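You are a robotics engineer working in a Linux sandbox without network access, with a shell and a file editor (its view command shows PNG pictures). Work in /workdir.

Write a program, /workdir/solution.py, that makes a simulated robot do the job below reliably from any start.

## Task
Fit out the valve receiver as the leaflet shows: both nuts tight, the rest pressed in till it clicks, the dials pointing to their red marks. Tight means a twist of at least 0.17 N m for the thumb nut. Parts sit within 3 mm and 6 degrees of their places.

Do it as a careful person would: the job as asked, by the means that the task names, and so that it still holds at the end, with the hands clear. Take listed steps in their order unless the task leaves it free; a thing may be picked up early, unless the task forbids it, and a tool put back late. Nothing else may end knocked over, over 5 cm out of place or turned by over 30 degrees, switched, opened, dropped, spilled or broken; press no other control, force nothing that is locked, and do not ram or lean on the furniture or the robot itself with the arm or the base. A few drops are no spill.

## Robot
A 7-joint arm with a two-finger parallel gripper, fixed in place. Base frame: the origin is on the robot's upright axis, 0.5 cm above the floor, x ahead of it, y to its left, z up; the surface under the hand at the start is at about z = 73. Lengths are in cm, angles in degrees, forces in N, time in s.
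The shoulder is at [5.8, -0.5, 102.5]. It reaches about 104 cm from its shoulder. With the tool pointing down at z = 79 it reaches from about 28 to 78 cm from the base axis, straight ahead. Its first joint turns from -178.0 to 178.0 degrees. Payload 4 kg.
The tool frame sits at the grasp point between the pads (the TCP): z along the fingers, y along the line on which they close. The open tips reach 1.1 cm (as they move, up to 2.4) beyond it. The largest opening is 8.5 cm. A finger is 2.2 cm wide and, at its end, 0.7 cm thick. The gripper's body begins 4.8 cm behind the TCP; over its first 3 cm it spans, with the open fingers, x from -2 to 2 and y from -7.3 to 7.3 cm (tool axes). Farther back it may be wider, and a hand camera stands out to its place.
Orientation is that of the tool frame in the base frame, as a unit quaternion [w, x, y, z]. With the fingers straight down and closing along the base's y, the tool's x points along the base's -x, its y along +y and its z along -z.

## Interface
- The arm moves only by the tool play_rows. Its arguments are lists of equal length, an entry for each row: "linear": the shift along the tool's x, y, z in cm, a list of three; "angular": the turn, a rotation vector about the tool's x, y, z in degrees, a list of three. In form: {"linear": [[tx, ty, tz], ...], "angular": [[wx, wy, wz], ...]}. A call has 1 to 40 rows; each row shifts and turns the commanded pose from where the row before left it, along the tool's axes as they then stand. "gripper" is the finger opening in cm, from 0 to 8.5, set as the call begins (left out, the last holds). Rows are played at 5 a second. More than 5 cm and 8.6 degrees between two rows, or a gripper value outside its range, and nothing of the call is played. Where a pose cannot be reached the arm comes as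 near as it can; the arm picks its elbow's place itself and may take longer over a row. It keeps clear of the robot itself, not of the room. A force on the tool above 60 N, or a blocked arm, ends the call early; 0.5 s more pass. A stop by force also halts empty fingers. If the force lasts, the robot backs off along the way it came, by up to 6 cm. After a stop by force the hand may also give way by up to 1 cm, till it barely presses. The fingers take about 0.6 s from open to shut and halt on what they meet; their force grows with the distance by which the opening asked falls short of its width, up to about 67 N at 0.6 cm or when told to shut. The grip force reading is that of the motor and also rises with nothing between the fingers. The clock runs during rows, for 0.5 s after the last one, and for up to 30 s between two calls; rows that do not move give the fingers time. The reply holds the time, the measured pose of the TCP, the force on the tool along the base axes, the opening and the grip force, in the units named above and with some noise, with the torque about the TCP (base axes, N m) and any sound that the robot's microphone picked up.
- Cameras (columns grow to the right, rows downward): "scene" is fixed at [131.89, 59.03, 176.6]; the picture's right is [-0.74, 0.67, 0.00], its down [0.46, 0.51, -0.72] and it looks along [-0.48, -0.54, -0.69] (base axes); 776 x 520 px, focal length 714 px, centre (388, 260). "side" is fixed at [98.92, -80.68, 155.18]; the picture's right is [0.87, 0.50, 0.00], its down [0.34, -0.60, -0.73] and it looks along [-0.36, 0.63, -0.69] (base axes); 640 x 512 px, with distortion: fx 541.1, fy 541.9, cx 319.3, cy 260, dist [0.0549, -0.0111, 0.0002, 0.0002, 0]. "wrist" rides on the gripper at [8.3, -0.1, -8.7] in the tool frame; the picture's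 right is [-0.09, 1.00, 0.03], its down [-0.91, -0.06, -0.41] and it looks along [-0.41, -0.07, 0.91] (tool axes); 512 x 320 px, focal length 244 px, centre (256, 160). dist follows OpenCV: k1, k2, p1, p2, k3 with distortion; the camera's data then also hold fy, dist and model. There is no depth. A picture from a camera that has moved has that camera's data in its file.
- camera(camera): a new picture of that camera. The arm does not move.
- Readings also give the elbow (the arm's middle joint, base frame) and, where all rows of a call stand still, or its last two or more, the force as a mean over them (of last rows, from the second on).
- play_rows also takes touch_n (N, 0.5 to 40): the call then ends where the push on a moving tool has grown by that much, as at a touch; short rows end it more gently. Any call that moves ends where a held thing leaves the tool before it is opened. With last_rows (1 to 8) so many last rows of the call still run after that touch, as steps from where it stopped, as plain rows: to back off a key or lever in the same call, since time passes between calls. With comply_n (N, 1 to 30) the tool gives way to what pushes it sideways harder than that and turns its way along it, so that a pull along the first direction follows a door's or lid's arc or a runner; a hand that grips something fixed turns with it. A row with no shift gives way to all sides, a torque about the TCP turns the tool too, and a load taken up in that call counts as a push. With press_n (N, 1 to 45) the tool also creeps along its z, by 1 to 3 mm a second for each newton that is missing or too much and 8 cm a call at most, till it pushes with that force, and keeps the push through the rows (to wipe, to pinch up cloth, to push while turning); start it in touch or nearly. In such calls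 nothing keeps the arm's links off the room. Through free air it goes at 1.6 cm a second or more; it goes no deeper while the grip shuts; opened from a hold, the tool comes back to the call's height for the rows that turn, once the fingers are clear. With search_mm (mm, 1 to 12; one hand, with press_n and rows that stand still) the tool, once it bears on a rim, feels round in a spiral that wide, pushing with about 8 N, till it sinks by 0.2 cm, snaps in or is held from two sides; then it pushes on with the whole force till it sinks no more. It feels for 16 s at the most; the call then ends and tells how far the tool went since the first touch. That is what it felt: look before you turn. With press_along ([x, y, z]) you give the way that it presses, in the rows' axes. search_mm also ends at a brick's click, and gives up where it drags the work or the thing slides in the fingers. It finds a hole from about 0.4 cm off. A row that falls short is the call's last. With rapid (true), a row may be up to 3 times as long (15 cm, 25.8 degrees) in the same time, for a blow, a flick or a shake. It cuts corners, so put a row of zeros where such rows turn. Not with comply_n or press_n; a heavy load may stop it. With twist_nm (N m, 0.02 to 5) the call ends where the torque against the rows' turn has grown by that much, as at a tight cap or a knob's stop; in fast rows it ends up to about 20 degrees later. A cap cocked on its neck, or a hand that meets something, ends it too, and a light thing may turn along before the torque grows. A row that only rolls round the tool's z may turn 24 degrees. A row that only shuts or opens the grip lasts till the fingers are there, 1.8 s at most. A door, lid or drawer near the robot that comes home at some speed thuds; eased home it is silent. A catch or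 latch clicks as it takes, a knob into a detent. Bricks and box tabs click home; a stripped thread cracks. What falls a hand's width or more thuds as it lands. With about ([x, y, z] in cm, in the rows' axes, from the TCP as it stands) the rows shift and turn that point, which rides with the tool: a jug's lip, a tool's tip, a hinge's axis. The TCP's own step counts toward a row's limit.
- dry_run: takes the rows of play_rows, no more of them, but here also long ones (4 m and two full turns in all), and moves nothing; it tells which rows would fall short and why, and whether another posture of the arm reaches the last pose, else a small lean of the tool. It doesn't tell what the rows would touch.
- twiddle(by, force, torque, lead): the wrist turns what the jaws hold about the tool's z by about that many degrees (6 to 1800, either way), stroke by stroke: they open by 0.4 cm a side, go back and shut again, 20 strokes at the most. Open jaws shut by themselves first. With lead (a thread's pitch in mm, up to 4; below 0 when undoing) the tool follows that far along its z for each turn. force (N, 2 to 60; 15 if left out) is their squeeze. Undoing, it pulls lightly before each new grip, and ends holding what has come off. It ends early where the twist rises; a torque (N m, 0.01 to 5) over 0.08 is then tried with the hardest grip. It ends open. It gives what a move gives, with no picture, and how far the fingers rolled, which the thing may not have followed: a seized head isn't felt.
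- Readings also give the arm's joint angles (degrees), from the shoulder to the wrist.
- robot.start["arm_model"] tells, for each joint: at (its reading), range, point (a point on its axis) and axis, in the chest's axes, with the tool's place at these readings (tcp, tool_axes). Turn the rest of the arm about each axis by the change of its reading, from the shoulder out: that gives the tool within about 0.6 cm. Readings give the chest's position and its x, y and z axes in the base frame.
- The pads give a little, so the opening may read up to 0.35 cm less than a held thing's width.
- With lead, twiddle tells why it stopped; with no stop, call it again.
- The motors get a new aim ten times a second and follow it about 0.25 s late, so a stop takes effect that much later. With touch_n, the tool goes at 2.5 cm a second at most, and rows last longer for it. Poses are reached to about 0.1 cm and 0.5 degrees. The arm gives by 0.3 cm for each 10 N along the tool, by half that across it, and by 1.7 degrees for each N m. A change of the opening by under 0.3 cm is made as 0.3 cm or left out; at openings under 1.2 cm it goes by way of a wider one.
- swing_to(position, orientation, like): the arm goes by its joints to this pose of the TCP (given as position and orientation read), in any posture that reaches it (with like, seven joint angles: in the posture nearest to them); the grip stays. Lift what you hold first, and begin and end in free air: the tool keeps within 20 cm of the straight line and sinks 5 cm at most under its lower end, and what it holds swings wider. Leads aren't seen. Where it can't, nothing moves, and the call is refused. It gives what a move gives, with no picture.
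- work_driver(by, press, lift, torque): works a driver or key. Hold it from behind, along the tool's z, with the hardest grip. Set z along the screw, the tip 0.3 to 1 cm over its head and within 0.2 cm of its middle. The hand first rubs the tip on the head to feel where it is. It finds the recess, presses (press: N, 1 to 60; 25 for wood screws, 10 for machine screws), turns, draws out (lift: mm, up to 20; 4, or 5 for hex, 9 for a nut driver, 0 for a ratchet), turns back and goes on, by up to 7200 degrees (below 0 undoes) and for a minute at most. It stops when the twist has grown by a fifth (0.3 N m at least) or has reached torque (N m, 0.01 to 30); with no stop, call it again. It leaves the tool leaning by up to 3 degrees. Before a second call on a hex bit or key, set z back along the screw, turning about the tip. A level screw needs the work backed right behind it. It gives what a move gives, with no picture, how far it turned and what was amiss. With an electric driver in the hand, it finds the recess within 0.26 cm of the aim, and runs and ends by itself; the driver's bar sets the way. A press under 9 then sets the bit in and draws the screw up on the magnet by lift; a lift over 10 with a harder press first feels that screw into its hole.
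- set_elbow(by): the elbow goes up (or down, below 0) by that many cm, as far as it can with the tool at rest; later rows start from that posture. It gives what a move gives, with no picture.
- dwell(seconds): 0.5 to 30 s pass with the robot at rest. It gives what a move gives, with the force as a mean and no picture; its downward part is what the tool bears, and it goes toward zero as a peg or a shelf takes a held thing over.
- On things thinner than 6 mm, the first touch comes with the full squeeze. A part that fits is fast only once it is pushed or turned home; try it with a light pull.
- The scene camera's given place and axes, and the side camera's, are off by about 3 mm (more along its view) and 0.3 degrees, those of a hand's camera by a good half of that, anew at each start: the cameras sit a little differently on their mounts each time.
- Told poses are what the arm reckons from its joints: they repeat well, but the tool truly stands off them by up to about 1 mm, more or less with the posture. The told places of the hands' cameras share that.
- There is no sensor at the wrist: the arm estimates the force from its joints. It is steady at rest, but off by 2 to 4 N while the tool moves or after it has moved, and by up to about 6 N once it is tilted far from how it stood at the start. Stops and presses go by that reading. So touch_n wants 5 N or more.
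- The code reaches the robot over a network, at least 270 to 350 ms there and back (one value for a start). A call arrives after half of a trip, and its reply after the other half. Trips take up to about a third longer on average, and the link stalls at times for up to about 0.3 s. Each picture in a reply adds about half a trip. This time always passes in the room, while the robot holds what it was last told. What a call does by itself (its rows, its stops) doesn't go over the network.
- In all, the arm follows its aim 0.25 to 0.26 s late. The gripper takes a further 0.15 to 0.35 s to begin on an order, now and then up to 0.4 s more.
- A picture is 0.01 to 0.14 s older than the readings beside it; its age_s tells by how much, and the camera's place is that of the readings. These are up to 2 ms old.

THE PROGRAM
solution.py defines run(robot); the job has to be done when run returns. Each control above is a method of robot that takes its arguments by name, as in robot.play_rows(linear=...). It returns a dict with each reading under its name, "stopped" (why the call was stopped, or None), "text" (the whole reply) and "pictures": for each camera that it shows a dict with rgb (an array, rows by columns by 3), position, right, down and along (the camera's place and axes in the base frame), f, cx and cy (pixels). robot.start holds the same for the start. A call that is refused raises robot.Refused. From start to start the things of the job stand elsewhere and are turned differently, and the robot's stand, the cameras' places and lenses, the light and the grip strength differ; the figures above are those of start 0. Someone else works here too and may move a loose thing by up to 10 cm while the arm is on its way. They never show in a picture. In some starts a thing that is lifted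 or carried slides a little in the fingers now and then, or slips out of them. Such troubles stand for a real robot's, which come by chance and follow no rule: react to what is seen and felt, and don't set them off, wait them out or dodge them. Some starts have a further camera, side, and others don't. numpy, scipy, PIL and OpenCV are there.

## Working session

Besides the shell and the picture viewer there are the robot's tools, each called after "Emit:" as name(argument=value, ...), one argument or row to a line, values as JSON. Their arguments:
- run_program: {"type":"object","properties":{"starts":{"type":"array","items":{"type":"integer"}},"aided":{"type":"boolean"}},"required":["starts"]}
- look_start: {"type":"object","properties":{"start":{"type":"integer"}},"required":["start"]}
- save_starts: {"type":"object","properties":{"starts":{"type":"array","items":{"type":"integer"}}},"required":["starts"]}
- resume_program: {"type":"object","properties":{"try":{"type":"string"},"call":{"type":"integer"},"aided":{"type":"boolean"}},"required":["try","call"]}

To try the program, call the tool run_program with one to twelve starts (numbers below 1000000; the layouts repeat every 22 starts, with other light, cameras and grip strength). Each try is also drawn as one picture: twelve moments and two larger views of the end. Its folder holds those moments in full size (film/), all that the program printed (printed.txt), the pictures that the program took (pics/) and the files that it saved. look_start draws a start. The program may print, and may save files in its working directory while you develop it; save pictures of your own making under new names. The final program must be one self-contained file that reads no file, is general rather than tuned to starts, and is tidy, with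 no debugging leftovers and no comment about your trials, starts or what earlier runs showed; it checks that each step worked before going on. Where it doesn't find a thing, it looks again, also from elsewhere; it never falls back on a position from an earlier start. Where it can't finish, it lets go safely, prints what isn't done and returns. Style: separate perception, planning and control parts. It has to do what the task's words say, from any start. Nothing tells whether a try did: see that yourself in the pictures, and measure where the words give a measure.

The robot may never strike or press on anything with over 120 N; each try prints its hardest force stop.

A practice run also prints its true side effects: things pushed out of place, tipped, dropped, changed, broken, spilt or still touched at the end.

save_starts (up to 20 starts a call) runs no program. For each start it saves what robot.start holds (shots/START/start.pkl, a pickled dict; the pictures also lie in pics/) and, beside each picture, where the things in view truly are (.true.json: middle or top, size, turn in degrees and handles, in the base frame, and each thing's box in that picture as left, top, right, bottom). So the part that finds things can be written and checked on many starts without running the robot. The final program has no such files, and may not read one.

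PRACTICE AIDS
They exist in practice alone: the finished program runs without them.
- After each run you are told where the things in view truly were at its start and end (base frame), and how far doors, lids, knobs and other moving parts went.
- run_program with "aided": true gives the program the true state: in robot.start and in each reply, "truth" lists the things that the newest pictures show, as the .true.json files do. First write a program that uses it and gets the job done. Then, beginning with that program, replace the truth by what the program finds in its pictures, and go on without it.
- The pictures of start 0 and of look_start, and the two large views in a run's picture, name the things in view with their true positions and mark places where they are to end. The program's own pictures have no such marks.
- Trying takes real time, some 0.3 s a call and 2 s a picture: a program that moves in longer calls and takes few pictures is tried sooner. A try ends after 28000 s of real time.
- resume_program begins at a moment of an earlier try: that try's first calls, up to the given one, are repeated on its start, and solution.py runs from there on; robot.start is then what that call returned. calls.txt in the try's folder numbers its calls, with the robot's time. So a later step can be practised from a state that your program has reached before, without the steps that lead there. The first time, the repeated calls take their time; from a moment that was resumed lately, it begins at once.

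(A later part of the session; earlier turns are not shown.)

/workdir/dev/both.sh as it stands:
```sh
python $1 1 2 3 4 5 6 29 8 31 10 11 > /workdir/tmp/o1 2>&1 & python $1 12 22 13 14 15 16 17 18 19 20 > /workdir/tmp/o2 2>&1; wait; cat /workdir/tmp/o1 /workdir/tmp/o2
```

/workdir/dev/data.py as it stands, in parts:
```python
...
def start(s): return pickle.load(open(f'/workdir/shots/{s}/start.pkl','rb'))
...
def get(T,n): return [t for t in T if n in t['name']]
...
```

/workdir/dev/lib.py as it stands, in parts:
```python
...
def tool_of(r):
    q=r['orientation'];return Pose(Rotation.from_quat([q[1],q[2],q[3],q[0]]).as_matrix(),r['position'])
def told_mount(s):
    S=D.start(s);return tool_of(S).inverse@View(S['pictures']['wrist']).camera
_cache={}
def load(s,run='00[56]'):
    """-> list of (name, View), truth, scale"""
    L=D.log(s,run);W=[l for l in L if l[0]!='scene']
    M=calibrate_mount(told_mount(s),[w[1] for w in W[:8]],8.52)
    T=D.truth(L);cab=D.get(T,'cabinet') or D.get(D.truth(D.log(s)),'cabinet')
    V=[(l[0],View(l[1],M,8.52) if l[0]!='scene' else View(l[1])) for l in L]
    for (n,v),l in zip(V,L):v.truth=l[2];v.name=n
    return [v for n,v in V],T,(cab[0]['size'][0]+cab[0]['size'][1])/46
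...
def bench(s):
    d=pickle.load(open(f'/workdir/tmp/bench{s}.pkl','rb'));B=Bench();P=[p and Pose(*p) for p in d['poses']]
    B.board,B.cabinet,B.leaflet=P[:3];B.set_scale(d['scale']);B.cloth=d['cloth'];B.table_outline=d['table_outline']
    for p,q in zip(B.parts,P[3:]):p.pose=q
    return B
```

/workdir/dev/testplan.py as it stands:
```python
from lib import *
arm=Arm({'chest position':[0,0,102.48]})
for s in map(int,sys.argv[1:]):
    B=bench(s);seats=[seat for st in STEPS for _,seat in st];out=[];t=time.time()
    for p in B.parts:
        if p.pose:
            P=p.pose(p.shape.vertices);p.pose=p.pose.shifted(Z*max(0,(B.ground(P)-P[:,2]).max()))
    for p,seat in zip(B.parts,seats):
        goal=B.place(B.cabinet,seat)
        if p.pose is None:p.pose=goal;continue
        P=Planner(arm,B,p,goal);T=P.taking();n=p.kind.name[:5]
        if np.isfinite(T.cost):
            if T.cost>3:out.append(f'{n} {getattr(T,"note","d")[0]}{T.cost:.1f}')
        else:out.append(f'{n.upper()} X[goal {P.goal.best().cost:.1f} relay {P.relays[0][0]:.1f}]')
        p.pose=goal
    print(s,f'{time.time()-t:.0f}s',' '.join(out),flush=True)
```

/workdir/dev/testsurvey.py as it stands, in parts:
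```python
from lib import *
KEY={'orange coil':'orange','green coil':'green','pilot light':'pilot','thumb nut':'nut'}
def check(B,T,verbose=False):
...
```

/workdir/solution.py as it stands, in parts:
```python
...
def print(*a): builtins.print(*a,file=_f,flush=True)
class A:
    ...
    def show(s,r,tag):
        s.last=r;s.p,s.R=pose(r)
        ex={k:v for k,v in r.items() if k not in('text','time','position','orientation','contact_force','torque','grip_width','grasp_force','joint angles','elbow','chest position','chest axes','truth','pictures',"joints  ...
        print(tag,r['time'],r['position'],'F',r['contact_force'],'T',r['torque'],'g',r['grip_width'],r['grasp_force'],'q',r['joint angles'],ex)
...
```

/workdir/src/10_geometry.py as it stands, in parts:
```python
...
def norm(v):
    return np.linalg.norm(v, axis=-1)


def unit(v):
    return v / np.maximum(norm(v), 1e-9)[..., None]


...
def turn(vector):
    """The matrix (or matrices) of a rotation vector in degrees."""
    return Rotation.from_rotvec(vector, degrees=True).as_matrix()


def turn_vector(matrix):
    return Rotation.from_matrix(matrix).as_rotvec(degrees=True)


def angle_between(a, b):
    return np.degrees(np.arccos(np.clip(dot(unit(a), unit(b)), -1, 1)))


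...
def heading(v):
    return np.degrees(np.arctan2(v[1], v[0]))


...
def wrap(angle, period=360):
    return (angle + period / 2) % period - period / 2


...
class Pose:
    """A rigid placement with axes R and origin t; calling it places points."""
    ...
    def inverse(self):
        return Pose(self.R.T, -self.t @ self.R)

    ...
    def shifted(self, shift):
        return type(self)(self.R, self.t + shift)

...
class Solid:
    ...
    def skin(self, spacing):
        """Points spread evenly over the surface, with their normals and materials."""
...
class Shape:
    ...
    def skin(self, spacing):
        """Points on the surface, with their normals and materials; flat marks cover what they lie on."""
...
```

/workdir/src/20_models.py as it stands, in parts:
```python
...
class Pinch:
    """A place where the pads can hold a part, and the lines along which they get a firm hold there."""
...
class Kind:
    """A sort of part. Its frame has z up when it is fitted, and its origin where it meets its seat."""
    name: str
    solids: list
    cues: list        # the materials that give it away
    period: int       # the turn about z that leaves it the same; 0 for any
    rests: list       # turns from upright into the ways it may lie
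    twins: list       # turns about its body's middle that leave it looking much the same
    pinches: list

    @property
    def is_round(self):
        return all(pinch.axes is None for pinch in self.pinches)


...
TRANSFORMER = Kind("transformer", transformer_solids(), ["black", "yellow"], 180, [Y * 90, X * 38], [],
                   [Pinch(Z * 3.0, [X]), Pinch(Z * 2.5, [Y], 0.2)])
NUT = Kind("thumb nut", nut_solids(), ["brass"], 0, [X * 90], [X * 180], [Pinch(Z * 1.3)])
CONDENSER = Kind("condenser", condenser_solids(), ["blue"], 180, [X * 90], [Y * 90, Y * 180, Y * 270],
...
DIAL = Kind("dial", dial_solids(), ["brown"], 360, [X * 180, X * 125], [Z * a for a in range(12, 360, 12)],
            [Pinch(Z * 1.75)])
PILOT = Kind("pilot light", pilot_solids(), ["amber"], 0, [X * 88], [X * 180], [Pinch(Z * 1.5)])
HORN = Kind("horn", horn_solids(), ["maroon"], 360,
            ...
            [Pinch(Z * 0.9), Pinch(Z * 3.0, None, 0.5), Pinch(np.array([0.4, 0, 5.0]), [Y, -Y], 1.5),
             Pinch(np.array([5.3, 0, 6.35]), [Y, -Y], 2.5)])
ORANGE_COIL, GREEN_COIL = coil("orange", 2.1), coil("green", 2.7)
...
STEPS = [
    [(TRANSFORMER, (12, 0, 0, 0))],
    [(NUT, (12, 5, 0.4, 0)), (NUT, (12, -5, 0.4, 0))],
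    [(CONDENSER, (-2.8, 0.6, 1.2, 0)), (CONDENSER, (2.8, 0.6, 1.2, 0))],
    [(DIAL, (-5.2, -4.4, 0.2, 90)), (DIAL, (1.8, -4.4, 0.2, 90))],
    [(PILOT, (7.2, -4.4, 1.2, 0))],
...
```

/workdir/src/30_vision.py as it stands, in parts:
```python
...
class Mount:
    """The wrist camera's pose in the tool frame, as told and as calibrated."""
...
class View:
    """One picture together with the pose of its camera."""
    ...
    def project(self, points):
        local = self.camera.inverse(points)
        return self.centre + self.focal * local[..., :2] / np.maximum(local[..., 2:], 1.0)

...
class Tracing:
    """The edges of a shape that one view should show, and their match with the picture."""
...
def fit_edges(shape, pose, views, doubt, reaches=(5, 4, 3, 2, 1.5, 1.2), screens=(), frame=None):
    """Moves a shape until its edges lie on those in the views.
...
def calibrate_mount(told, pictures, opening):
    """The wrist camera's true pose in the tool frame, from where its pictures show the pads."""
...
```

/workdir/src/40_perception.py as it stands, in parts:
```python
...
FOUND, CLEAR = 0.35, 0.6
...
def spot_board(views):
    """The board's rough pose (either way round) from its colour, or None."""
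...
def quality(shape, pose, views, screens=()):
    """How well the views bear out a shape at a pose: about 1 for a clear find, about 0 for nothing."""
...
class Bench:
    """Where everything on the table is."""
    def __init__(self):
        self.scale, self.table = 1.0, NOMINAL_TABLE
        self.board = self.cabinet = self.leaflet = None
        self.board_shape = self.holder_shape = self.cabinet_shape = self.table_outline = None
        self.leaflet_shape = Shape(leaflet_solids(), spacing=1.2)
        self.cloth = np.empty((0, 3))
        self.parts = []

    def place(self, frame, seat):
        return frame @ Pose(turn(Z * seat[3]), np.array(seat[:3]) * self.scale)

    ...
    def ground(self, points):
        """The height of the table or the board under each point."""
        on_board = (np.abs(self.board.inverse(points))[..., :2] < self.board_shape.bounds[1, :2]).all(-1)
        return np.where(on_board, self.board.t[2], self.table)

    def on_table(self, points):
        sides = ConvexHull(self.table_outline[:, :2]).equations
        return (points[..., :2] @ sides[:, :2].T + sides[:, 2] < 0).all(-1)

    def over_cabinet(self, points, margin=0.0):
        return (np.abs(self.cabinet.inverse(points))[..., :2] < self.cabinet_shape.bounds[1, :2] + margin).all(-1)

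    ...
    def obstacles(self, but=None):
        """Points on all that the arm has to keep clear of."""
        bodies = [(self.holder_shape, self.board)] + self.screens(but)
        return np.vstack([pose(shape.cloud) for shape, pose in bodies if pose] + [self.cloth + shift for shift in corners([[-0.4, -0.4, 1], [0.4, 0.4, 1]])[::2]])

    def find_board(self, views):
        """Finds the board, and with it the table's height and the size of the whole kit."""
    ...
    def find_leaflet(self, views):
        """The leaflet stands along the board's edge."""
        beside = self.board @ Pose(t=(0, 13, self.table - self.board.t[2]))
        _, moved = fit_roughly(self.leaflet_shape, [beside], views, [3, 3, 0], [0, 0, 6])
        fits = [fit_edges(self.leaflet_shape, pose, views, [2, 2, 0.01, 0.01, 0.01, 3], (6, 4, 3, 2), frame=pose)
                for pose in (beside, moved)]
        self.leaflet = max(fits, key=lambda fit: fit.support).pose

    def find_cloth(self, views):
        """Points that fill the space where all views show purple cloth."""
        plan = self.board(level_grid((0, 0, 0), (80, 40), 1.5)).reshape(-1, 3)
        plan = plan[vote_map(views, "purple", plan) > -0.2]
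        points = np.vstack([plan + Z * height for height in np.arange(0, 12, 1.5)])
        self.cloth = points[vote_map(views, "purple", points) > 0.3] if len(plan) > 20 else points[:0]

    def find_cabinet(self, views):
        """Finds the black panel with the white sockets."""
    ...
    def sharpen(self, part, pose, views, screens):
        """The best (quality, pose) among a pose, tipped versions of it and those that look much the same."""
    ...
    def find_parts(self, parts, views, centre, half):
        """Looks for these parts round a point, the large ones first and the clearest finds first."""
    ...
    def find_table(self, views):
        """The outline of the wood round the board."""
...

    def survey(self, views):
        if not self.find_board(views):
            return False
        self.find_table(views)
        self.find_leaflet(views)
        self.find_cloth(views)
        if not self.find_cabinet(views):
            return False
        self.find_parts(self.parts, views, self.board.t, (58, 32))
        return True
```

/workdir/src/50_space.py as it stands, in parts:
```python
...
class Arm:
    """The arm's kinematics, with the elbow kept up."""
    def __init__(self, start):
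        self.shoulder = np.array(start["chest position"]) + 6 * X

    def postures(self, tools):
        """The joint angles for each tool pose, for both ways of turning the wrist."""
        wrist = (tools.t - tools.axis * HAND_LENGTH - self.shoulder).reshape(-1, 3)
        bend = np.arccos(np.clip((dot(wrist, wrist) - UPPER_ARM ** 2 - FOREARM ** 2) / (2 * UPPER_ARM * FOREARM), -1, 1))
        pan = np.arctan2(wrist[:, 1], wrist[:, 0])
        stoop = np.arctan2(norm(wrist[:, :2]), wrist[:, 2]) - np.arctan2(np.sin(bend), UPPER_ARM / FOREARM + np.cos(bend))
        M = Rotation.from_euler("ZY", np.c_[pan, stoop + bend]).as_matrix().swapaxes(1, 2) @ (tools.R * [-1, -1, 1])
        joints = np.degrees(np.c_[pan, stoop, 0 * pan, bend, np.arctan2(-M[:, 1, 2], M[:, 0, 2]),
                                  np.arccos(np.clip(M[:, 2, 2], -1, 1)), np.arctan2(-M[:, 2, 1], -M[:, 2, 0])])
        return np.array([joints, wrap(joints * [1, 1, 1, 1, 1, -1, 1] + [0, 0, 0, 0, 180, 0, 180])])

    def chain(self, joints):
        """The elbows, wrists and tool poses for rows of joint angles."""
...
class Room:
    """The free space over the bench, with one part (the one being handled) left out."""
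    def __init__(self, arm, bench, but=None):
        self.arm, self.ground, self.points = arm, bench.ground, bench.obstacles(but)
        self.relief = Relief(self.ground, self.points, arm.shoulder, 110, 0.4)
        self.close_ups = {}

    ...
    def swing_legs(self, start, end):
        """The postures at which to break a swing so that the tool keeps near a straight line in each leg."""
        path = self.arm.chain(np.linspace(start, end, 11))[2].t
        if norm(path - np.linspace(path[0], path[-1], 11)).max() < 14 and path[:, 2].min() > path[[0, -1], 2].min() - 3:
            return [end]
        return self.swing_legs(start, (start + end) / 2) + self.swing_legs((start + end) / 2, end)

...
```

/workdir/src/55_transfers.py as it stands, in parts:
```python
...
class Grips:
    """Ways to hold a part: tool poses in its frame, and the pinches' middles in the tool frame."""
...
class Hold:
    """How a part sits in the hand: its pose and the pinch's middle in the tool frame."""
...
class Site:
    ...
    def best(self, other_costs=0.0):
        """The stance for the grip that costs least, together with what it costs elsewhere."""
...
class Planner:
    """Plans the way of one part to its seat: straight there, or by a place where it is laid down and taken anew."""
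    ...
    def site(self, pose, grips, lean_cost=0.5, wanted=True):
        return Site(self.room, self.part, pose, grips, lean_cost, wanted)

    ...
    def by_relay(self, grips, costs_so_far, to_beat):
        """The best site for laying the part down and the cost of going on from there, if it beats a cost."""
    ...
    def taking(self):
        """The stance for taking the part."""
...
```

```bash
cd /workdir && cat > src/60_control.py <<'E'


# ======================================================================================
# Control: moving the hand
# ======================================================================================


class Trouble(Exception):
    """A step that did not work."""


def rows_between(start, goal, step, angle):
    """The shifts and turns, in the tool's axes, of rows that lead evenly from one pose to another."""
    spin = turn_vector(start.R.T @ goal.R)
    count = int(max(norm(goal.t - start.t) / step, norm(spin) / angle)) + 1
    return [((goal.t - start.t) / count @ start.R @ R, spin / count)
            for R in turn(np.outer(np.arange(count) / count, spin))]


STILL = (0 * Z, 0 * Z)


class Hand:
    """The robot's controls, and what it last reported."""

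    def __init__(self, robot):
        self.robot, self.arm = robot, Arm(robot.start)
        self.note(robot.start)
        told = self.tool.inverse @ View(self.picture("wrist")).camera
        self.mount = Mount(told, told)
        self.load = np.empty((0, 3))

    def note(self, reply):
        self.reply = reply
        self.tool = Pose(Rotation.from_quat(np.roll(reply["orientation"], -1)).as_matrix(), reply["position"])
        self.joints = np.array(reply["joint angles"])
        self.opening = reply["grip_width"]
        self.force = np.array(reply.get("mean force", reply["contact_force"]))
        return reply

    def picture(self, camera):
        return self.robot.camera(camera=camera)["pictures"][camera]

    def look(self):
        return View(self.picture("wrist"), self.mount, self.opening)

    def play(self, rows, **options):
        """Plays rows; returns why they were stopped, or None."""
        for first in range(0, len(rows), 40):
            linear, angular = np.swapaxes(rows[first:first + 40], 0, 1).tolist()
            if self.note(self.robot.play_rows(linear=linear, angular=angular, **options))["stopped"]:
                break
        return self.reply["stopped"]

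    def move(self, goal, step=3.0, angle=8.0, **options):
        return self.play(rows_between(self.tool, goal, step, angle), **options)

    def grip(self, opening):
        self.play([STILL] * 2, gripper=float(np.clip(opening, 0, 8.5)))

    def swing(self, joints):
        tool = self.arm.chain(joints[None])[2][0]
        self.note(self.robot.swing_to(position=tool.t.tolist(), like=joints.tolist(),
                                      orientation=np.roll(Rotation.from_matrix(tool.R).as_quat(), 1).tolist()))
        if self.reply["stopped"]:
            raise Trouble(f"the arm was stopped on its way: {self.reply['stopped']}")

    def travel(self, room, goal, wrist_way):
        """Goes up as far as needed, swings over the goal and comes down to it."""
        route = room.route(self.tool, self.joints, goal, wrist_way, self.opening, self.load)
        if route is None:
            raise Trouble("no clear way for the arm")
        above, end = route
        if norm(above.t - self.tool.t) > 0.5:
            self.move(above)
        for joints in room.swing_legs(self.joints, end):
            self.swing(joints)
        if norm(goal.t - self.tool.t) > 0.5 and self.move(goal, 2.0):
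            raise Trouble(f"the hand was stopped on its way down: {self.reply['stopped']}")
E
cat > src/70_job.py <<'E'


# ======================================================================================
# The job
# ======================================================================================

HOVER = 3.0


class Fitter:
    def __init__(self, robot):
        self.hand, self.bench = Hand(robot), Bench()

    def room(self, but=None):
        return Room(self.hand.arm, self.bench, but)

    def aim_camera(self, room, point, distance, others=()):
        hand = self.hand
        viewpoint = room.viewpoint(hand.mount.true, point, distance, hand.joints, hand.opening, others)
        if viewpoint:
            hand.travel(room, *viewpoint)

    def look_at(self, room, point, distance, others=()):
        self.aim_camera(room, point, distance, others)
        return self.hand.look()

    def survey(self):
        hand, bench = self.hand, self.bench
        rough = spot_board([View(hand.picture("scene"))])
        room, pictures = self.room(), []
        for along in (-40, -24, -8, 8, 24, 40):
            self.aim_camera(room, rough(X * along), 40)
            pictures.append(hand.picture("wrist"))
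        hand.mount = calibrate_mount(hand.mount.told, pictures, hand.opening)
        views = [View(picture, hand.mount, hand.opening) for picture in pictures]
        if not bench.find_fixtures(views):
            raise Trouble("the board and the cabinet were not found")
        room = self.room()
        ends = sorted((-42, 42), key=lambda x: norm(bench.board(X * x) - hand.tool.t))
        views += [self.look_at(room, bench.board(X * x - Y * 8), 31) for x in np.linspace(*ends, 6)]
        bench.find_parts(bench.parts, views, bench.board.t, (58, 34))
        bench.headroom = 0
        report(self, 'survey', views)  #dbg

    def inspect(self, part):
        room, views = self.room(), []
        for _ in range(2):
            views.append(self.look_at(room, part.middle, 13 + part.shape.radius, views))
        self.bench.refit(part, views)
        report(self, 'inspect', views, part)  #dbg
        if part.pose is None:
            raise Trouble("it is not where it was")
        return views

    def take(self, part, stance):
        hand, bench = self.hand, self.bench
        hand.grip(stance.opening)
        away = unit(Z - stance.tool.R[:, 1] * stance.tool.R[2, 1])
        hand.travel(self.room(), stance.tool.shifted(away * HOVER), stance.wrist_way)
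        view = hand.look()
        screens = bench.screens(part, part.middle)
        part.pose = fit_edges(part.shape, stance.part, [view], [0.03] * 3 + [0.3] * 3, screens=screens).pose
        report(self, 'hover', [view], part)  #dbg
        if quality(part.shape, part.pose, [view], screens) < FOUND:
            raise Trouble("it has moved")
        tool = part.pose @ stance.hold.pose.inverse
        if hand.move(tool, 0.5, touch_n=8):
            hand.move(hand.tool.shifted(away * HOVER))
            raise Trouble("the fingers met something")
        hand.grip(stance.hold.width - 0.8)
        hold = Hold(hand.tool.inverse @ part.pose, stance.hold.contact, stance.hold.width)
        log('width', hand.opening, 'for', hold.width)  #dbg
        hand.move(hand.tool.shifted(Z * HOVER), 1.0)
        hand.load = hold.pose(part.shape.skin(0.8)[0])
        return hold

    def check_hold(self, part, hold, view):
        frame = view.tool @ Pose(t=hold.contact)
        fit = fit_edges(part.shape, view.tool @ hold.pose, [view], [0.1, 0.1, 0.1, 2, 3, 2], frame=frame)
        change = view.tool.inverse @ fit.pose @ hold.pose.inverse  #dbg
        log('hold shift', change(hold.contact) - hold.contact, turn_vector(change.R), 'support %.2f' % fit.support, fit.doubt)  #dbg
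        hold.pose, part.pose = view.tool.inverse @ fit.pose, fit.pose

    def insert(self, part, hold, stance, seat):
        hand, bench = self.hand, self.bench
        twin = bench.cabinet.inverse @ stance.part
        hand.travel(self.room(part), stance.tool.shifted(Z * HOVER), stance.wrist_way)
        for height in (part.kind.depth + 0.5, part.kind.depth + 0.25):
            view = hand.look()
            self.check_hold(part, hold, view)
            bench.refit_cabinet([view], stance.part.t)
            report(self, 'seat', [view], part)  #dbg
            goal = bench.cabinet @ twin
            hand.move(goal.shifted(goal.axis * height) @ hold.pose.inverse, 0.6)
        def where():
            now = goal.inverse @ hand.tool @ hold.pose
            return now.t, turn_vector(now.R)
        log('before', where())
        down = (-goal.axis @ hand.tool.R).tolist()
        hand.play([STILL] * 10, press_n=8 if part.kind in (NUT, TRANSFORMER) else 12, search_mm=3, press_along=down)
        log('searched', where())
        report(self, 'searched', [hand.look()], part)  #dbg
        if part.kind is NUT:
            for _ in range(3):
                hand.note(hand.robot.twiddle(by=1080, force=15, torque=0.25, lead=1.5))
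                log('twiddled', where())
                report(self, 'twiddled', [hand.look()], part)  #dbg
                if hand.reply['stopped']:
                    break
        elif part.kind is not TRANSFORMER:
            for force in (20, 30, 45):
                hand.play([STILL] * 6, press_n=force, press_along=down)
                log('pressed', force, where())
                if 'click' in hand.reply['text']:
                    break
        hand.grip(stance.opening)
        hand.load = hand.load[:0]
        hand.move(hand.tool.shifted(Z * HOVER))
        part.pose, part.seat = goal, seat
        report(self, 'done', [hand.look()], part)  #dbg

    def lay_down(self, part, hold, stance):
        hand = self.hand
        hand.travel(self.room(part), stance.tool.shifted(Z * HOVER), stance.wrist_way)
        hand.move(stance.tool.shifted(Z * 0.05), 0.5, touch_n=7)
        hand.grip(stance.opening)
        hand.load = hand.load[:0]
        hand.move(hand.tool.shifted(Z * HOVER))
        part.pose = stance.part

    def handle(self, part, seat):
        hand, bench = self.hand, self.bench
        self.inspect(part)
        planner = Planner(hand.arm, bench, part, bench.place(bench.cabinet, seat))
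        stance = planner.taking()
        if not np.isfinite(stance.cost):
            raise Trouble("no way to take it")
        log('plan', getattr(stance, 'note', 'direct'), '%.1f' % stance.cost, 'lean', angle_between(stance.tool.axis, -Z).round(), stance.hold.contact, stance.opening)  #dbg
        hold = self.take(part, stance)
        view = hand.look()
        self.check_hold(part, hold, view)
        report(self, 'lifted', [view], part)  #dbg
        present = Grips.present(part, stance.hold)
        leaving = planner.site(planner.seat, present, planner.lean_cost).best()
        if not hasattr(stance, 'note'):
            self.insert(part, hold, leaving, seat)
        else:
            leaving = planner.by_relay(present, np.zeros(1), np.inf)[0].best()
            self.lay_down(part, hold, leaving)

    def work(self):
        self.survey()
        for part, (_, seat) in zip(self.bench.parts, sum(STEPS, [])):
            for attempt in range(3):
                if part.seat or not part.pose:
                    break
                try:
                    mark(self, part, attempt)  #dbg
                    self.handle(part, seat)
                except (Trouble, self.hand.robot.Refused) as trouble:
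                    log('TROUBLE', trouble)  #dbg


def run(robot):
    robot = Spy(robot)  #dbg
    Fitter(robot).work()
E
cat > src/90_dbg.py <<'E'


import os, time, pickle, builtins
np.set_printoptions(precision=2, suppress=True, linewidth=220, legacy='1.25')
_DBG = dict(file=None, truth=None, calls=0, time=0.0, n=0)


def log(*a):
    if _DBG['file']:
        builtins.print(*a, file=_DBG['file'], flush=True)


class Spy:
    KNOWN = ('text', 'time', 'position', 'orientation', 'contact_force', 'torque', 'grip_width', 'grasp_force', 'joint angles', 'elbow',
             'chest position', 'chest axes', 'truth', 'pictures', "joints allow a turn about the tool's z of", 'mean force')

    def __init__(self, robot):
        self._r, self.start, self.Refused = robot, robot.start, robot.Refused
        _DBG['file'] = open('log.txt', 'w')
        _DBG['t0'] = time.time()

    def __getattr__(self, name):
        def call(**k):
            short = {a: (np.round(b, 2).tolist() if not isinstance(b, (str, bool)) else b) for a, b in k.items() if a not in ('linear', 'angular', 'position', 'orientation', 'like')}
            if 'linear' in k:
                short = dict(n=len(k['linear']), d=np.sum(k['linear'], 0).round(2).tolist(), **short)
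            try:
                r = getattr(self._r, name)(**k)
            except self.Refused as e:
                log('   .', name, 'REFUSED', e)
                raise
            finally:
                _DBG['calls'] += 1
            if r.get('truth'):
                _DBG['truth'] = r['truth']
            if name != 'camera' and 'position' in r:
                _DBG['time'] = r['time']
                ex = {a: b for a, b in r.items() if a not in self.KNOWN and b is not None}
                if 'like' in k and np.abs(np.array(k['like']) - r['joint angles']).max() > 8:
                    ex['WANTED'] = np.round(k['like'])
                log('   .', _DBG['calls'], r['time'], name[:5], short, 'p', r['position'], 'F', r.get('mean force', r['contact_force']), 'T', r['torque'], 'g', r['grip_width'], r['grasp_force'],
                    'q', np.round(r['joint angles']).astype(int).tolist(), ex or '')
            return r
        return call


def truth_of(part):
    key = {'orange coil': 'orange', 'green coil': 'green', 'pilot light': 'pilot', 'thumb nut': 'nut'}.get(part.kind.name, part.kind.name)
    ts = [t for t in _DBG['truth'] or [] if key in t['name']]
    if not ts or part.pose is None:
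        return ''
    t = min(ts, key=lambda t: norm(t['centre'] - part.middle))
    return f"true-est {np.array(t['centre']) - part.middle} tilt {t['tilt']}/{angle_between(part.pose.axis, Z):.0f} yaw {t['yaw']}/{heading(part.pose.R[:, 0]):.0f}"


def overlay(view, items, centre=None, half=None, out=400):
    if centre is not None:
        u = view.project(np.array(centre)); k = out / 2 / (half * view.focal / norm(centre - view.camera.t)); off = out / 2 - k * u; size = (out, out)
    else:
        k, off, size = 1, np.zeros(2), tuple(map(int, view.size))
    im = cv2.warpAffine(view.rgb[..., ::-1].copy(), np.array([[k, 0, off[0]], [0, k, off[1]]], float), size, flags=cv2.INTER_CUBIC)
    for n, (sh, po) in enumerate(items):
        t = Tracing(sh, po, view, items[:1] if n else ())
        for a, b in zip(view.project(po(t.points - t.spans * .2)) * k + off, view.project(po(t.points + t.spans * .2)) * k + off):
            if max(abs(a).max(), abs(b).max()) < 5000:
                cv2.line(im, tuple((a * 16).astype(int)), tuple((b * 16).astype(int)), (0, 255, 0) if n else (255, 0, 255), 1, cv2.LINE_AA, 4)
    return im


def plain(view):
    return dict(rgb=view.rgb, f=view.focal, centre=view.centre, camera=(view.camera.R, view.camera.t), opening=view.opening,
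                tool=(view.tool.R, view.tool.t) if hasattr(view, 'tool') else None)


def state(fitter):
    B = fitter.bench
    return dict(scale=B.scale, table=B.table, cloth=B.cloth, table_outline=B.table_outline, seats=[p.seat for p in B.parts],
                poses=[p and (p.R, p.t) for p in [B.board, B.cabinet, B.leaflet] + [p.pose for p in B.parts]],
                mount=[(m.R, m.t) for m in (fitter.hand.mount.told, fitter.hand.mount.true)], joints=fitter.hand.joints, shoulder=fitter.hand.arm.shoulder)


def report(fitter, tag, views, part=None):
    if not _DBG['file']:
        return
    B = fitter.bench
    _DBG['n'] += 1
    os.makedirs('dbg', exist_ok=True)
    name = f"d{_DBG['n']:03d}_{tag}" + ('_' + part.kind.name.replace(' ', '') if part else '')
    if part is None:
        for p in B.parts:
            log('  ', p.kind.name, 'q %.2f' % p.quality, truth_of(p))
        ims = [overlay(v, B.screens()) for v in views]
        ims += [ims[0] * 0] * (-len(ims) % 3)
        im = np.vstack([np.hstack(ims[k:k + 3]) for k in range(0, len(ims), 3)])
    elif part.pose is None:
        log(name, 'not found')
        im = np.hstack([overlay(v, []) for v in views])
    else:
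        log(name, 'q %.2f' % quality(part.shape, part.pose, views, B.screens(part, part.middle)), truth_of(part))
        im = np.hstack([overlay(v, [(part.shape, part.pose), (B.cabinet_shape, B.cabinet), (B.holder_shape, B.board)], part.middle, part.shape.radius + 2.5) for v in views])
    cv2.imwrite(name + '.jpg', im)
    with open('views.pkl', 'ab') as f:
        pickle.dump(dict(name=name, part=part and B.parts.index(part), state=state(fitter), truth=_DBG['truth'],
                         views=[{**plain(v), 'rgb': cv2.imencode('.jpg', v.rgb, [cv2.IMWRITE_JPEG_QUALITY, 96, cv2.IMWRITE_JPEG_SAMPLING_FACTOR, cv2.IMWRITE_JPEG_SAMPLING_FACTOR_444])[1]} for v in views]), f)


def mark(fitter, part, attempt):
    log(f"== {part.kind.name} attempt {attempt} call {_DBG['calls']} t {_DBG['time']:.0f} cpu {time.process_time():.0f} wall {time.time() - _DBG['t0']:.0f}")
    with open('states.pkl', 'ab') as f:
        pickle.dump((_DBG['calls'], state(fitter)), f)
E
cat > dev/build.py <<'E'
"""python dev/build.py [final] [extra files appended]"""
import glob,sys
final='final' in sys.argv
text=''
for f in sorted(glob.glob('/workdir/src/*.py'))+[a for a in sys.argv[1:] if a.endswith('.py')]:
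    if final and 'dbg' in f:continue
    text+=''.join(l for l in open(f) if not(final and '#dbg' in l))
compile(text,'solution.py','exec');open('/workdir/solution.py','w').write(text);print(text.count('\n'),'lines')
E
python - <<'E'
p='/workdir/src/20_models.py';s=open(p).read()
s=s.replace("    pinches: list\n","    pinches: list\n    depth: float = 1.0    # how far it goes into or onto its seat\n")
s=s.replace("Pinch(Z * 2.5, [Y], 0.2)])","Pinch(Z * 2.5, [Y], 0.2)], 1.7)").replace("[Pinch(Z * 1.3)])","[Pinch(Z * 1.3)], 1.3)").replace("[Pinch(Z * 1.75)])","[Pinch(Z * 1.75)], 1.2)").replace("[Y, -Y], 2.5)])","[Y, -Y], 2.5)], 1.2)")
open(p,'w').write(s)
p='/workdir/src/40_perception.py';s=open(p).read()
a=s.index('    def survey(self, views):')
s=s[:a]+'''    def find_fixtures(self, views):
        """Finds all but the parts."""
        if not self.find_board(views):
            return False
        self.find_table(views)
        self.find_leaflet(views)
        self.find_cloth(views)
        if not self.find_cabinet(views):
            return False
        self.headroom = 14
        return True

    def refit(self, part, views):
        """Finds a part anew in close views of the place where it was."""
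        middle = part.middle
        self.board = fit_edges(self.board_shape, self.board, views, [0.1, 0.1, 0.1, 0.001, 0.001, 0.1], (4, 3, 2, 1.5),
                               self.screens(), Pose(t=middle)).pose
        self.table = self.board.t[2] - 0.8 * self.scale
        mark, pose = self.sharpen(part, part.pose, views, self.screens(part, middle))
        self.find_parts([part], views, middle, 4 if mark > CLEAR else 14)
        log('refit %.2f search %.2f' % (mark, part.quality), 'board z %.2f' % self.board.t[2])  #dbg
        if mark > max(part.quality, FOUND):
            part.pose, part.quality = pose, mark

    def refit_cabinet(self, views, near):
        screens = [(part.shape, part.pose) for part in self.parts if part.pose and self.over_cabinet(part.middle, 3)]
        fit = fit_edges(self.cabinet_shape, self.cabinet, views, [0.2] * 3 + [0.5] * 3, (8, 6, 4, 3, 2, 1.5), screens, Pose(t=near))
        change = fit.pose @ self.cabinet.inverse  #dbg
        log('cabinet', change(near) - near, turn_vector(change.R), 'support %.2f' % fit.support, fit.doubt)  #dbg
        self.cabinet = fit.pose
        for part in self.parts:
            if part.seat:
                part.pose = self.place(self.cabinet, part.seat)
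'''
s=s.replace('''        self.parts = []

    def place''','''        self.parts = []
        self.headroom = 28    # how high over the table there may be things that are not yet known

    def place''')
s=s.replace('''    def on_table(self''','''    def safe_ground(self, points):
        return np.full(points.shape[:-1], self.table + self.headroom) if self.headroom else self.ground(points)

    def on_table(self''',1)
open(p,'w').write(s)
p='/workdir/src/50_space.py';s=open(p).read()
s=s.replace("arm, bench.ground, bench.obstacles(but)","arm, bench.safe_ground, bench.obstacles(but)");open(p,'w').write(s)
p='/workdir/dev/lib.py';s=open(p).read()
s=s.replace("    for p,q in zip(B.parts,P[3:]):p.pose=q\n","    for p,q in zip(B.parts,P[3:]):p.pose=q\n    B.headroom=0\n");open(p,'w').write(s)
E
cat > /tmp/t.py <<'E'
import sys;sys.path.insert(0,'/workdir/dev')
from lib import *
for s in map(int,sys.argv[1:]):
    S=D.start(s);B=bench(s);r=spot_board([View(S['pictures']['scene'])])
    print(s,r and (B.board.inverse(r.t),round(wrap(heading(r.R[:,0])-heading(B.board.R[:,0]),180))),S['pictures']['scene']['position'],S['position'],S['chest position'],'dist' in S['pictures']['scene'], list(S['pictures']))
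E
sh dev/both.sh /tmp/t.py
```

```text
1 (array([ 0.09,  0.52, -0.67]), 0) [104.95 -78.34 189.27] [43.41, 32.79, 105.04] [0.01, -0.0, 102.49] False ['scene', 'wrist', 'side']
2 (array([-1.9 , -0.23,  0.23]), 0) [ 91.58 -71.89 162.05] [36.43, -33.22, 104.79] [0.01, -0.01, 102.47] False ['scene', 'wrist', 'side']
3 (array([0.36, 0.2 , 0.12]), 0) [106.68  43.28 151.77] [41.07, -20.71, 108.72] [-0.01, -0.01, 102.47] False ['scene', 'wrist', 'side']
4 (array([-0.52,  0.28, -0.87]), 0) [123.63  28.28 156.22] [43.7, 14.25, 103.41] [-0.01, 0.01, 102.47] False ['scene', 'wrist', 'side']
5 (array([-1.24,  0.35, -0.07]), 0) [ 76.62 -76.58 162.43] [20.3, -43.24, 104.77] [0.0, -0.01, 102.47] False ['scene', 'wrist', 'side']
6 (array([-0.3 , -0.18, -0.52]), 0) [ 24.51 106.3  167.2 ] [44.84, -3.21, 111.34] [0.01, -0.0, 102.49] False ['scene', 'wrist', 'side']
29 (array([-0.59, -0.4 , -0.44]), -1) [ 30.47 -29.26 168.49] [19.0, 41.87, 106.5] [0.0, 0.02, 102.47] False ['scene', 'wrist', 'side']
8 (array([ 1.62,  0.24, -0.55]), 0) [103.54  60.69 167.3 ] [48.93, -23.61, 105.01] [-0.01, -0.01, 102.48] False ['scene', 'wrist', 'side']
31 (array([ 0.01, -0.04,  0.51]), 0) [ 67.66 119.83 194.09] [28.09, 36.9, 108.79] [-0.02, -0.0, 102.48] False ['scene', 'wrist', 'side']
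10 (array([ 0.26,  0.6 , -0.55]), 0) [105.55  76.09 182.31] [53.55, -5.8, 103.33] [-0.01, -0.01, 102.48] False ['scene', 'wrist', 'side']
11 (array([0.35, 0.04, 0.33]), 0) [114.77  74.47 182.52] [45.4, -7.3, 106.6] [0.01, -0.0, 102.47] False ['scene', 'wrist', 'side']
12 (array([-1.31, -0.25, -0.03]), 0) [101.88  48.21 161.51] [40.91, 21.08, 109.35] [0.0, 0.01, 102.47] False ['scene', 'wrist', 'side']
22 (array([-0.5 , -0.22,  0.61]), 0) [107.75 -83.69 148.45] [54.2, 3.89, 101.68] [-0.0, 0.01, 102.5] False ['scene', 'wrist', 'side']
13 (array([-0.49, -0.42,  0.48]), 0) [115.18  48.92 163.66] [31.6, 37.44, 102.84] [0.02, 0.01, 102.47] False ['scene', 'wrist', 'side']
14 (array([-0.15, -0.45, -0.23]), 0) [ 60.51 -23.14 164.36] [27.77, 37.94, 109.38] [0.01, 0.01, 102.48] False ['scene', 'wrist', 'side']
15 (array([ 0.53,  0.05, -0.32]), 0) [ 50.24 101.16 146.73] [45.62, -6.13, 106.56] [-0.01, 0.01, 102.49] False ['scene', 'wrist', 'side']
16 (array([ 1.26, -0.51,  0.83]), 0) [125.57  39.97 135.58] [34.44, -30.55, 107.41] [-0.01, -0.0, 102.48] False ['scene', 'wrist', 'side']
17 (array([ 0.73, -0.22, -0.82]), 0) [ 80.29 -96.13 150.73] [42.38, -27.31, 107.93] [-0.01, 0.0, 102.48] False ['scene', 'wrist', 'side']
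18 (array([ 0.34, -0.02, -0.37]), 0) [ 91.99  54.51 155.02] [47.61, 26.28, 101.04] [-0.02, -0.0, 102.49] False ['scene', 'wrist', 'side']
19 (array([ 0.19, -0.89, -0.81]), 0) [128.21  51.08 198.04] [45.43, 7.06, 107.45] [0.0, 0.01, 102.48] False ['scene', 'wrist', 'side']
20 (array([-0.15, -0.1 ,  0.45]), 1) [ 89.15 -66.99 142.45] [45.94, -2.3, 108.72] [-0.0, -0.01, 102.48] False ['scene', 'wrist', 'side']
```

```bash
cd /workdir && python dev/build.py && (nohup sh -c 'for i in $(seq 1 40); do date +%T; ps aux --sort=-%cpu | head -4 | cut -c1-150; sleep 10; done' > tmp/ps.log 2>&1 &)
```

```text
1858 lines
```

Emit:
run_program(
  starts=[6],
  aided=true,
)

```text
start 6: the program ran to its end; ended at 1310 s after 446 calls; force stops 0; side effects: the hand isn't clear of wireless horn; picture: runs/008_start6/film.png
truly, at the start (base frame, cm): receiver cabinet middle [45.2, 47.0, 78.2], turned 136.0 degrees; iron transformer middle [20.8, 61.7, 76.8], turned 150.0 degrees; red valve middle [58.1, 31.4, 78.9], turned 36.0 degrees; gold valve middle [60.2, 10.3, 75.6], turned -139.0 degrees; silver valve middle [52.4, 27.0, 78.9], turned -129.0 degrees; green tuning coil middle [65.1, 24.2, 78.4], turned 138.0 degrees; orange tuning coil middle [69.9, 18.9, 74.8], turned -132.0 degrees; plug-in condenser middle [52.9, 22.2, 75.5], turned -10.0 degrees; plug-in condenser middle [73.9, 32.2, 75.3], turned 116.0 degrees; tuning dial middle [34.8, 61.6, 75.8], turned 150.0 degrees; tuning dial middle [16.0, 76.9, 75.1], turned -150.0 degrees; pilot light middle [62.2, 35.4, 76.6], turned 130.0 degrees; thumb nut middle [29.8, 44.6, 75.6], turned 116.0 degrees; thumb nut middle [27.9, 60.5, 75.6], turned -149.0 degrees; loudspeaker horn middle [23.8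, 52.9, 80.1], turned -132.0 degrees
truly, at the end (base frame, cm): receiver cabinet middle [45.3, 47.5, 78.2], turned 136.0 degrees; iron transformer middle [37.3, 55.3, 81.9], turned 136.0 degrees; red valve middle [46.2, 41.4, 85.1], turned 34.0 degrees; gold valve middle [60.2, 10.3, 75.6], turned -139.0 degrees; silver valve middle [38.0, 48.2, 85.1], turned 116.0 degrees; green tuning coil middle [65.2, 24.3, 78.4], turned 137.0 degrees; orange tuning coil middle [65.5, 46.8, 74.8], turned -173.0 degrees; plug-in condenser middle [46.8, 45.3, 81.9], turned 137.0 degrees; plug-in condenser middle [43.1, 48.9, 81.9], turned 136.0 degrees; tuning dial middle [46.9, 51.6, 81.2], turned 138.0 degrees; tuning dial middle [51.6, 47.1, 81.2], turned 137.0 degrees; pilot light middle [43.3, 55.1, 82.0], turned 74.0 degrees; thumb nut middle [29.2, 46.5, 76.0], turned 11.0 degrees; thumb nut middle [34.1, 51.9, 81.2], turned 136.0 degrees; loudspeaker horn middle [24.0, 53.1, 80.1], turned -133.0 degrees; teal project board middle [43.7, 44.1, 76.4], turned 137.0 degrees
```

```bash
cd /workdir && head -22 tmp/ps.log | tail -10; ls runs/008_start6 | head -20; grep -v '^   \.' runs/008_start6/log.txt | cut -c1-170 | head -120
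```

```text
root         1  0.3  0.3  65144 13092 ?        S<Ll 12:22   0:16 /process_api --firecracker-init --addr 0.0.0.0:2024 --max-ws-buffer-size 32768 --bloc
root       712  0.2  0.0      0     0 ?        I    12:24   0:11 [kdamond.0]
13:36:10
USER       PID %CPU %MEM    VSZ   RSS TTY      STAT START   TIME COMMAND
root         1  0.3  0.3  65144 13092 ?        S<Ll 12:22   0:16 /process_api --firecracker-init --addr 0.0.0.0:2024 --max-ws-buffer-size 32768 --bloc
root       712  0.2  0.0      0     0 ?        I    12:24   0:11 [kdamond.0]
13:36:20
USER       PID %CPU %MEM    VSZ   RSS TTY      STAT START   TIME COMMAND
calls.txt
d001_survey.jpg
d002_inspect_transformer.jpg
d003_hover_transformer.jpg
d004_lifted_transformer.jpg
d005_seat_transformer.jpg
d006_seat_transformer.jpg
d007_searched_transformer.jpg
d008_done_transformer.jpg
d009_inspect_thumbnut.jpg
d010_hover_thumbnut.jpg
d011_lifted_thumbnut.jpg
d012_seat_thumbnut.jpg
d013_seat_thumbnut.jpg
d014_searched_thumbnut.jpg
d015_twiddled_thumbnut.jpg
d016_twiddled_thumbnut.jpg
d017_twiddled_thumbnut.jpg
d018_done_thumbnut.jpg
d019_inspect_thumbnut.jpg
   transformer q 0.78 true-est [ 0.14 -0.11 -0.13] tilt 0/0 yaw 150.0/150
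   thumb nut q 1.06 true-est [ 0.18 -0.04 -0.15] tilt 0/6 yaw -149.0/-92
   thumb nut q 0.66 true-est [ 0.07 -0.13  0.04] tilt 0/2 yaw 116.0/-89
   condenser q 0.59 true-est [ 0.08 -0.21  0.09] tilt 90/92 yaw -10.0/-9
   condenser q 0.65 true-est [ 0.07 -0.2   0.22] tilt 111/111 yaw 116.0/119
   dial q 0.98 true-est [ 0.29 -0.02  0.11] tilt 0/0 yaw -150.0/-59
   dial q 0.86 true-est [ 0.13 -0.05  0.01] tilt 0/1 yaw 150.0/-123
   pilot light q 0.67 true-est [ 0.16 -0.08  0.01] tilt 0/5 yaw 130.0/-23
   orange coil q 1.00 true-est [ 0.13 -0.26 -0.04] tilt 91/91 yaw -132.0/-133
   green coil q 0.77 true-est [ 0.07 -0.08  0.05] tilt 0/3 yaw 138.0/137
   gold valve q 0.66 true-est [ 0.03 -0.19 -0.  ] tilt 85/87 yaw -139.0/49
   red valve q 0.65 true-est [ 0.06 -0.16 -0.09] tilt 0/0 yaw 36.0/1
   silver valve q 0.60 true-est [ 0.04 -0.12 -0.05] tilt 0/0 yaw -129.0/-154
   horn q 0.75 true-est [ 0.09 -0.15  0.01] tilt 0/5 yaw -132.0/138
== transformer attempt 0 call 26 t 38 cpu 14 wall 46
refit 1.16 search 1.16 board z 74.78
d002_inspect_transformer q 1.16 true-est [ 0.14 -0.06 -0.06] tilt 0/0 yaw 150.0/150
plan direct 0.1 lean 12.0 [0.   0.   0.99] 5.6
d003_hover_transformer q 0.75 true-est [ 0.16 -0.03  0.04] tilt 0/0 yaw 150.0/-30
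width 3.87 for 3.8
hold shift [-0.11 -0.    0.12] [-0.07 -2.17 -0.2 ] support 0.42 [0.01 0.01 0.01 0.2  0.24 0.1 ]
d004_lifted_transformer q 0.45 true-est [0.25 0.08 0.12] tilt 0/2 yaw 150.0/-30
hold shift [ 0.13  0.03 -0.23] [-0.5   0.67  0.31] support 0.35 [0.01 0.01 0.01 0.21 0.24 0.11]
cabinet [ 0.04 -0.13  0.04] [ 0.39 -1.2   0.01] support 0.46 [0.   0.   0.01 0.03 0.06 0.02]
d005_seat_transformer q 0.37 true-est [ 0.16 -0.   -0.15] tilt 1/2 yaw 136.0/-44
hold shift [ 0.    0.   -0.02] [0.36 0.38 0.03] support 0.41 [0.01 0.01 0.01 0.2  0.22 0.1 ]
cabinet [ 0.01  0.   -0.03] [ 0.03 -0.19 -0.01] support 0.45 [0.   0.   0.01 0.03 0.06 0.02]
d006_seat_transformer q 0.49 true-est [ 0.05 -0.03 -0.14] tilt 2/1 yaw 136.0/-44
before (array([ 0.09, -0.  ,  2.04]), array([0.13, 0.11, 0.01]))
searched (array([0.09, 0.02, 0.26]), array([ 0.37, -0.17,  0.61]))
d007_searched_transformer q -0.29 true-est [ 0.25 -0.13 -2.34] tilt 0/1 yaw 137.0/-44
d008_done_transformer q 0.32 true-est [ 0.15 -0.07 -0.03] tilt 0/0 yaw 137.0/-44
== thumb nut attempt 0 call 51 t 106 cpu 16 wall 141
refit 0.74 search 0.69 board z 74.84
d009_inspect_thumbnut q 0.74 true-est [ 0.15 -0.03 -0.03] tilt 0/2 yaw -149.0/-89
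plan direct 0.3 lean 2.0 [0.   0.   1.52] 4.1
d010_hover_thumbnut q 0.67 true-est [ 0.13 -0.04 -0.01] tilt 0/2 yaw -149.0/-89
width 2.31 for 2.3
hold shift [-0.07 -0.    0.06] [-0.21  0.45 -0.04] support 0.51 [0.03 0.01 0.04 0.91 0.76 1.8 ]
d011_lifted_thumbnut q 0.50 true-est [ 0.2  -0.07  0.13] tilt 0/3 yaw -149.0/-89
hold shift [ 0.   -0.01  0.  ] [ 0.1   0.99 -0.16] support 0.33 [0.04 0.01 0.05 0.94 0.77 1.87]
cabinet [ 0.06 -0.07 -0.04] [ 0.22 -0.28  0.35] support 0.49 [0.   0.01 0.01 0.07 0.08 0.04]
d012_seat_thumbnut q 0.32 true-est [0.24 0.04 0.17] tilt 2/2 yaw -118.0/-58
hold shift [-0.02  0.    0.02] [-0.03  0.29  0.02] support 0.37 [0.04 0.01 0.04 0.9  0.79 1.85]
cabinet [-0.03 -0.05 -0.05] [ 0.13 -0.28  0.2 ] support 0.46 [0.   0.01 0.01 0.07 0.09 0.05]
d013_seat_thumbnut q 0.37 true-est [0.25 0.06 0.1 ] tilt 3/1 yaw -118.0/-58
before (array([0.02, 0.02, 1.46]), array([-0.15,  0.19, -0.26]))
searched (array([ 0.04, -0.18,  0.3 ]), array([ 0.15, -0.03, -0.62]))
d014_searched_thumbnut q 0.07 true-est [ 0.05 -0.14 -1.3 ] tilt 0/1 yaw -120.0/-58
twiddled (array([ 0.13, -0.14,  0.28]), array([  -0.91,   -5.58, -159.67]))
d015_twiddled_thumbnut q -0.15 true-est [ 0.05 -0.14 -1.5 ] tilt 0/1 yaw 79.0/-58
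twiddled (array([0.03, 0.01, 0.11]), array([  -0.8,   -4.6, -159.7]))
d016_twiddled_thumbnut q -0.19 true-est [ 0.15 -0.14 -1.7 ] tilt 0/1 yaw -110.0/-58
twiddled (array([ 0.07, -0.04,  0.06]), array([  0.33,  -0.3 , -31.01]))
d017_twiddled_thumbnut q -0.23 true-est [ 0.15 -0.14 -1.8 ] tilt 0/1 yaw 136.0/-58
d018_done_thumbnut q 0.38 true-est [ 0.13 -0.09  0.12] tilt 0/1 yaw 136.0/-58
== thumb nut attempt 0 call 86 t 352 cpu 18 wall 553
refit 0.66 search 0.62 board z 74.87
d019_inspect_thumbnut q 0.66 true-est [ 0.16 -0.08 -0.09] tilt 0/4 yaw 116.0/-84
plan direct 0.4 lean 4.0 [0.   0.   1.82] 4.1
d020_hover_thumbnut q 0.56 true-est [ 0.14 -0.06 -0.11] tilt 0/4 yaw 116.0/-9
width 2.31 for 2.3
hold shift [-0.07 -0.04  0.14] [-0.21 -0.61 -0.73] support 0.41 [0.03 0.01 0.04 1.05 0.97 1.86]
d021_lifted_thumbnut q 0.42 true-est [0.13 0.03 0.13] tilt 1/4 yaw 116.0/-8
hold shift [-0.15  0.06 -0.11] [ 0.32  1.81 -0.02] support 0.08 [0.06 0.03 0.07 1.88 1.54 1.98]
cabinet [ 0.01 -0.07 -0.02] [-0.36  0.75 -0.24] support 0.48 [0.01 0.   0.01 0.05 0.06 0.03]
d022_seat_thumbnut q -0.03 true-est [-6.   -6.71 -3.08] tilt 0/2 yaw 136.0/-57
hold shift [-0.03 -0.06 -0.03] [-0.17 -0.17  0.14] support 0.02 [0.07 0.04 0.08 1.97 2.54 1.99]
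cabinet [-0.03  0.02 -0.01] [-0.1  -0.01 -0.03] support 0.43 [0.01 0.   0.01 0.04 0.06 0.03]
d023_seat_thumbnut q -0.05 true-est [-6.14 -6.85 -1.87] tilt 0/0 yaw 136.0/-58
before (array([-0.02, -0.06,  1.51]), array([-0.22, -0.04, -0.07]))
searched (array([-0.12,  0.12, -0.6 ]), array([ 0.35,  0.28, -0.07]))
d024_searched_thumbnut q -0.06 true-est [-6.14 -6.85 -1.87] tilt 0/0 yaw 136.0/-58
twiddled (array([-0.03,  0.19, -0.54]), array([   0.14,   -3.09, -140.27]))
d025_twiddled_thumbnut q -0.08 true-est [-6.14 -6.85 -1.87] tilt 0/0 yaw 136.0/-58
twiddled (array([ 0.02,  0.23, -0.56]), array([   0.02,   -2.43, -140.44]))
d026_twiddled_thumbnut q -0.07 true-est [-6.14 -6.85 -1.87] tilt 0/0 yaw 136.0/-58
twiddled (array([ 0.02,  0.26, -0.57]), array([   0.61,   -1.98, -140.54]))
d027_twiddled_thumbnut q -0.06 true-est [-6.14 -6.85 -1.87] tilt 0/0 yaw 136.0/-58
d028_done_thumbnut q -0.30 true-est [-6.2  -6.81 -0.  ] tilt 0/0 yaw 136.0/-58
== condenser attempt 0 call 119 t 614 cpu 19 wall 1046
refit 0.59 search 0.59 board z 74.93
d029_inspect_condenser q 0.59 true-est [ 0.07 -0.13 -0.03] tilt 90/93 yaw -10.0/-10
plan relay 4.7 lean 12.0 [-0.75  0.    2.31] 4.3
d030_hover_condenser q 0.70 true-est [ 0.05 -0.1  -0.03] tilt 90/93 yaw -10.0/170
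width 2.6 for 2.5
hold shift [-0.06 -0.03  0.1 ] [2.08 7.06 0.64] support 0.33 [0.04 0.01 0.05 0.7  0.6  0.4 ]
d031_lifted_condenser q 0.14 true-est [ 0.02 -0.14  0.16] tilt 90/86 yaw -10.0/170
== condenser attempt 1 call 140 t 669 cpu 21 wall 1098
refit 0.94 search 0.94 board z 74.88
d032_inspect_condenser q 0.95 true-est [ 0.07 -0.12 -0.1 ] tilt 90/83 yaw 0.0/-179
plan direct 2.5 lean 38.0 [0.75 0.   2.06] 4.3
d033_hover_condenser q 0.70 true-est [ 0.06 -0.1  -0.04] tilt 90/84 yaw 0.0/-179
width 2.6 for 2.5
hold shift [ 0.08 -0.05 -0.08] [ 0.64 -4.5  -0.07] support 0.47 [0.04 0.03 0.06 1.56 0.36 1.07]
d034_lifted_condenser q 0.40 true-est [-0.1  -0.01 -0.18] tilt 90/88 yaw 0.0/-180
hold shift [0.01 0.03 0.02] [ 0.22 -0.15  0.29] support 0.64 [0.04 0.03 0.05 1.49 0.28 1.05]
cabinet [ 0.06 -0.04 -0.06] [-0.66  0.53 -0.25] support 0.37 [0.   0.   0.01 0.05 0.04 0.02]
d035_seat_condenser q 0.43 true-est [ 0.16  0.01 -0.23] tilt 6/5 yaw 137.0/-43
hold shift [ 0.07 -0.03 -0.09] [-0.06  0.24  0.08] support 0.57 [0.04 0.03 0.05 1.49 0.29 1.06]
cabinet [ 0.06 -0.02  0.07] [-0.02  0.38  0.15] support 0.42 [0.   0.   0.01 0.04 0.04 0.02]
d036_seat_condenser q 0.40 true-est [ 0.09 -0.05 -0.31] tilt 2/1 yaw 136.0/-44
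before (array([-0.07,  0.  ,  1.25]), array([ 0.51, -0.  , -0.13]))
searched (array([-0.51,  0.07,  0.42]), array([1.07, 0.56, 0.8 ]))
d037_searched_condenser q -0.10 true-est [-0.21  0.35 -1.41] tilt 0/1 yaw 138.0/-44
pressed 20 (array([-0.51,  0.07,  0.4 ]), array([ 2.  ,  0.19, -0.12]))
pressed 30 (array([-0.53,  0.12,  0.29]), array([2.86, 0.27, 0.07]))
pressed 45 (array([-0.5 ,  0.2 ,  0.13]), array([3.58, 0.52, 0.35]))
d038_done_condenser q -0.25 true-est [-0.04  0.45  0.06] tilt 0/1 yaw 137.0/-44
== condenser attempt 0 call 169 t 731 cpu 22 wall 1216
refit 0.89 search 0.89 board z 74.90
d039_inspect_condenser q 0.91 true-est [ 0.09 -0.09 -0.13] tilt 96/94 yaw 121.0/122
plan relay 4.6 lean 14.0 [-0.4   0.    2.31] 4.3
d040_hover_condenser q 0.64 true-est [ 0.06 -0.1  -0.12] tilt 96/94 yaw 121.0/-58
width 2.68 for 2.5
hold shift [-0.08 -0.03  0.22] [ 3.46 -3.71 -1.04] support 0.27 [0.03 0.01 0.04 1.16 0.67 0.65]
d041_lifted_condenser q 0.04 true-est [ 0.21 -0.09  0.16] tilt 95/98 yaw 122.0/-57
== condenser attempt 1 call 188 t 771 cpu 23 wall 1253
refit 0.93 search 0.94 board z 74.86
d042_inspect_condenser q 0.95 true-est [-0.02 -0.13 -0.09] tilt 90/83 yaw 1.0/2
```

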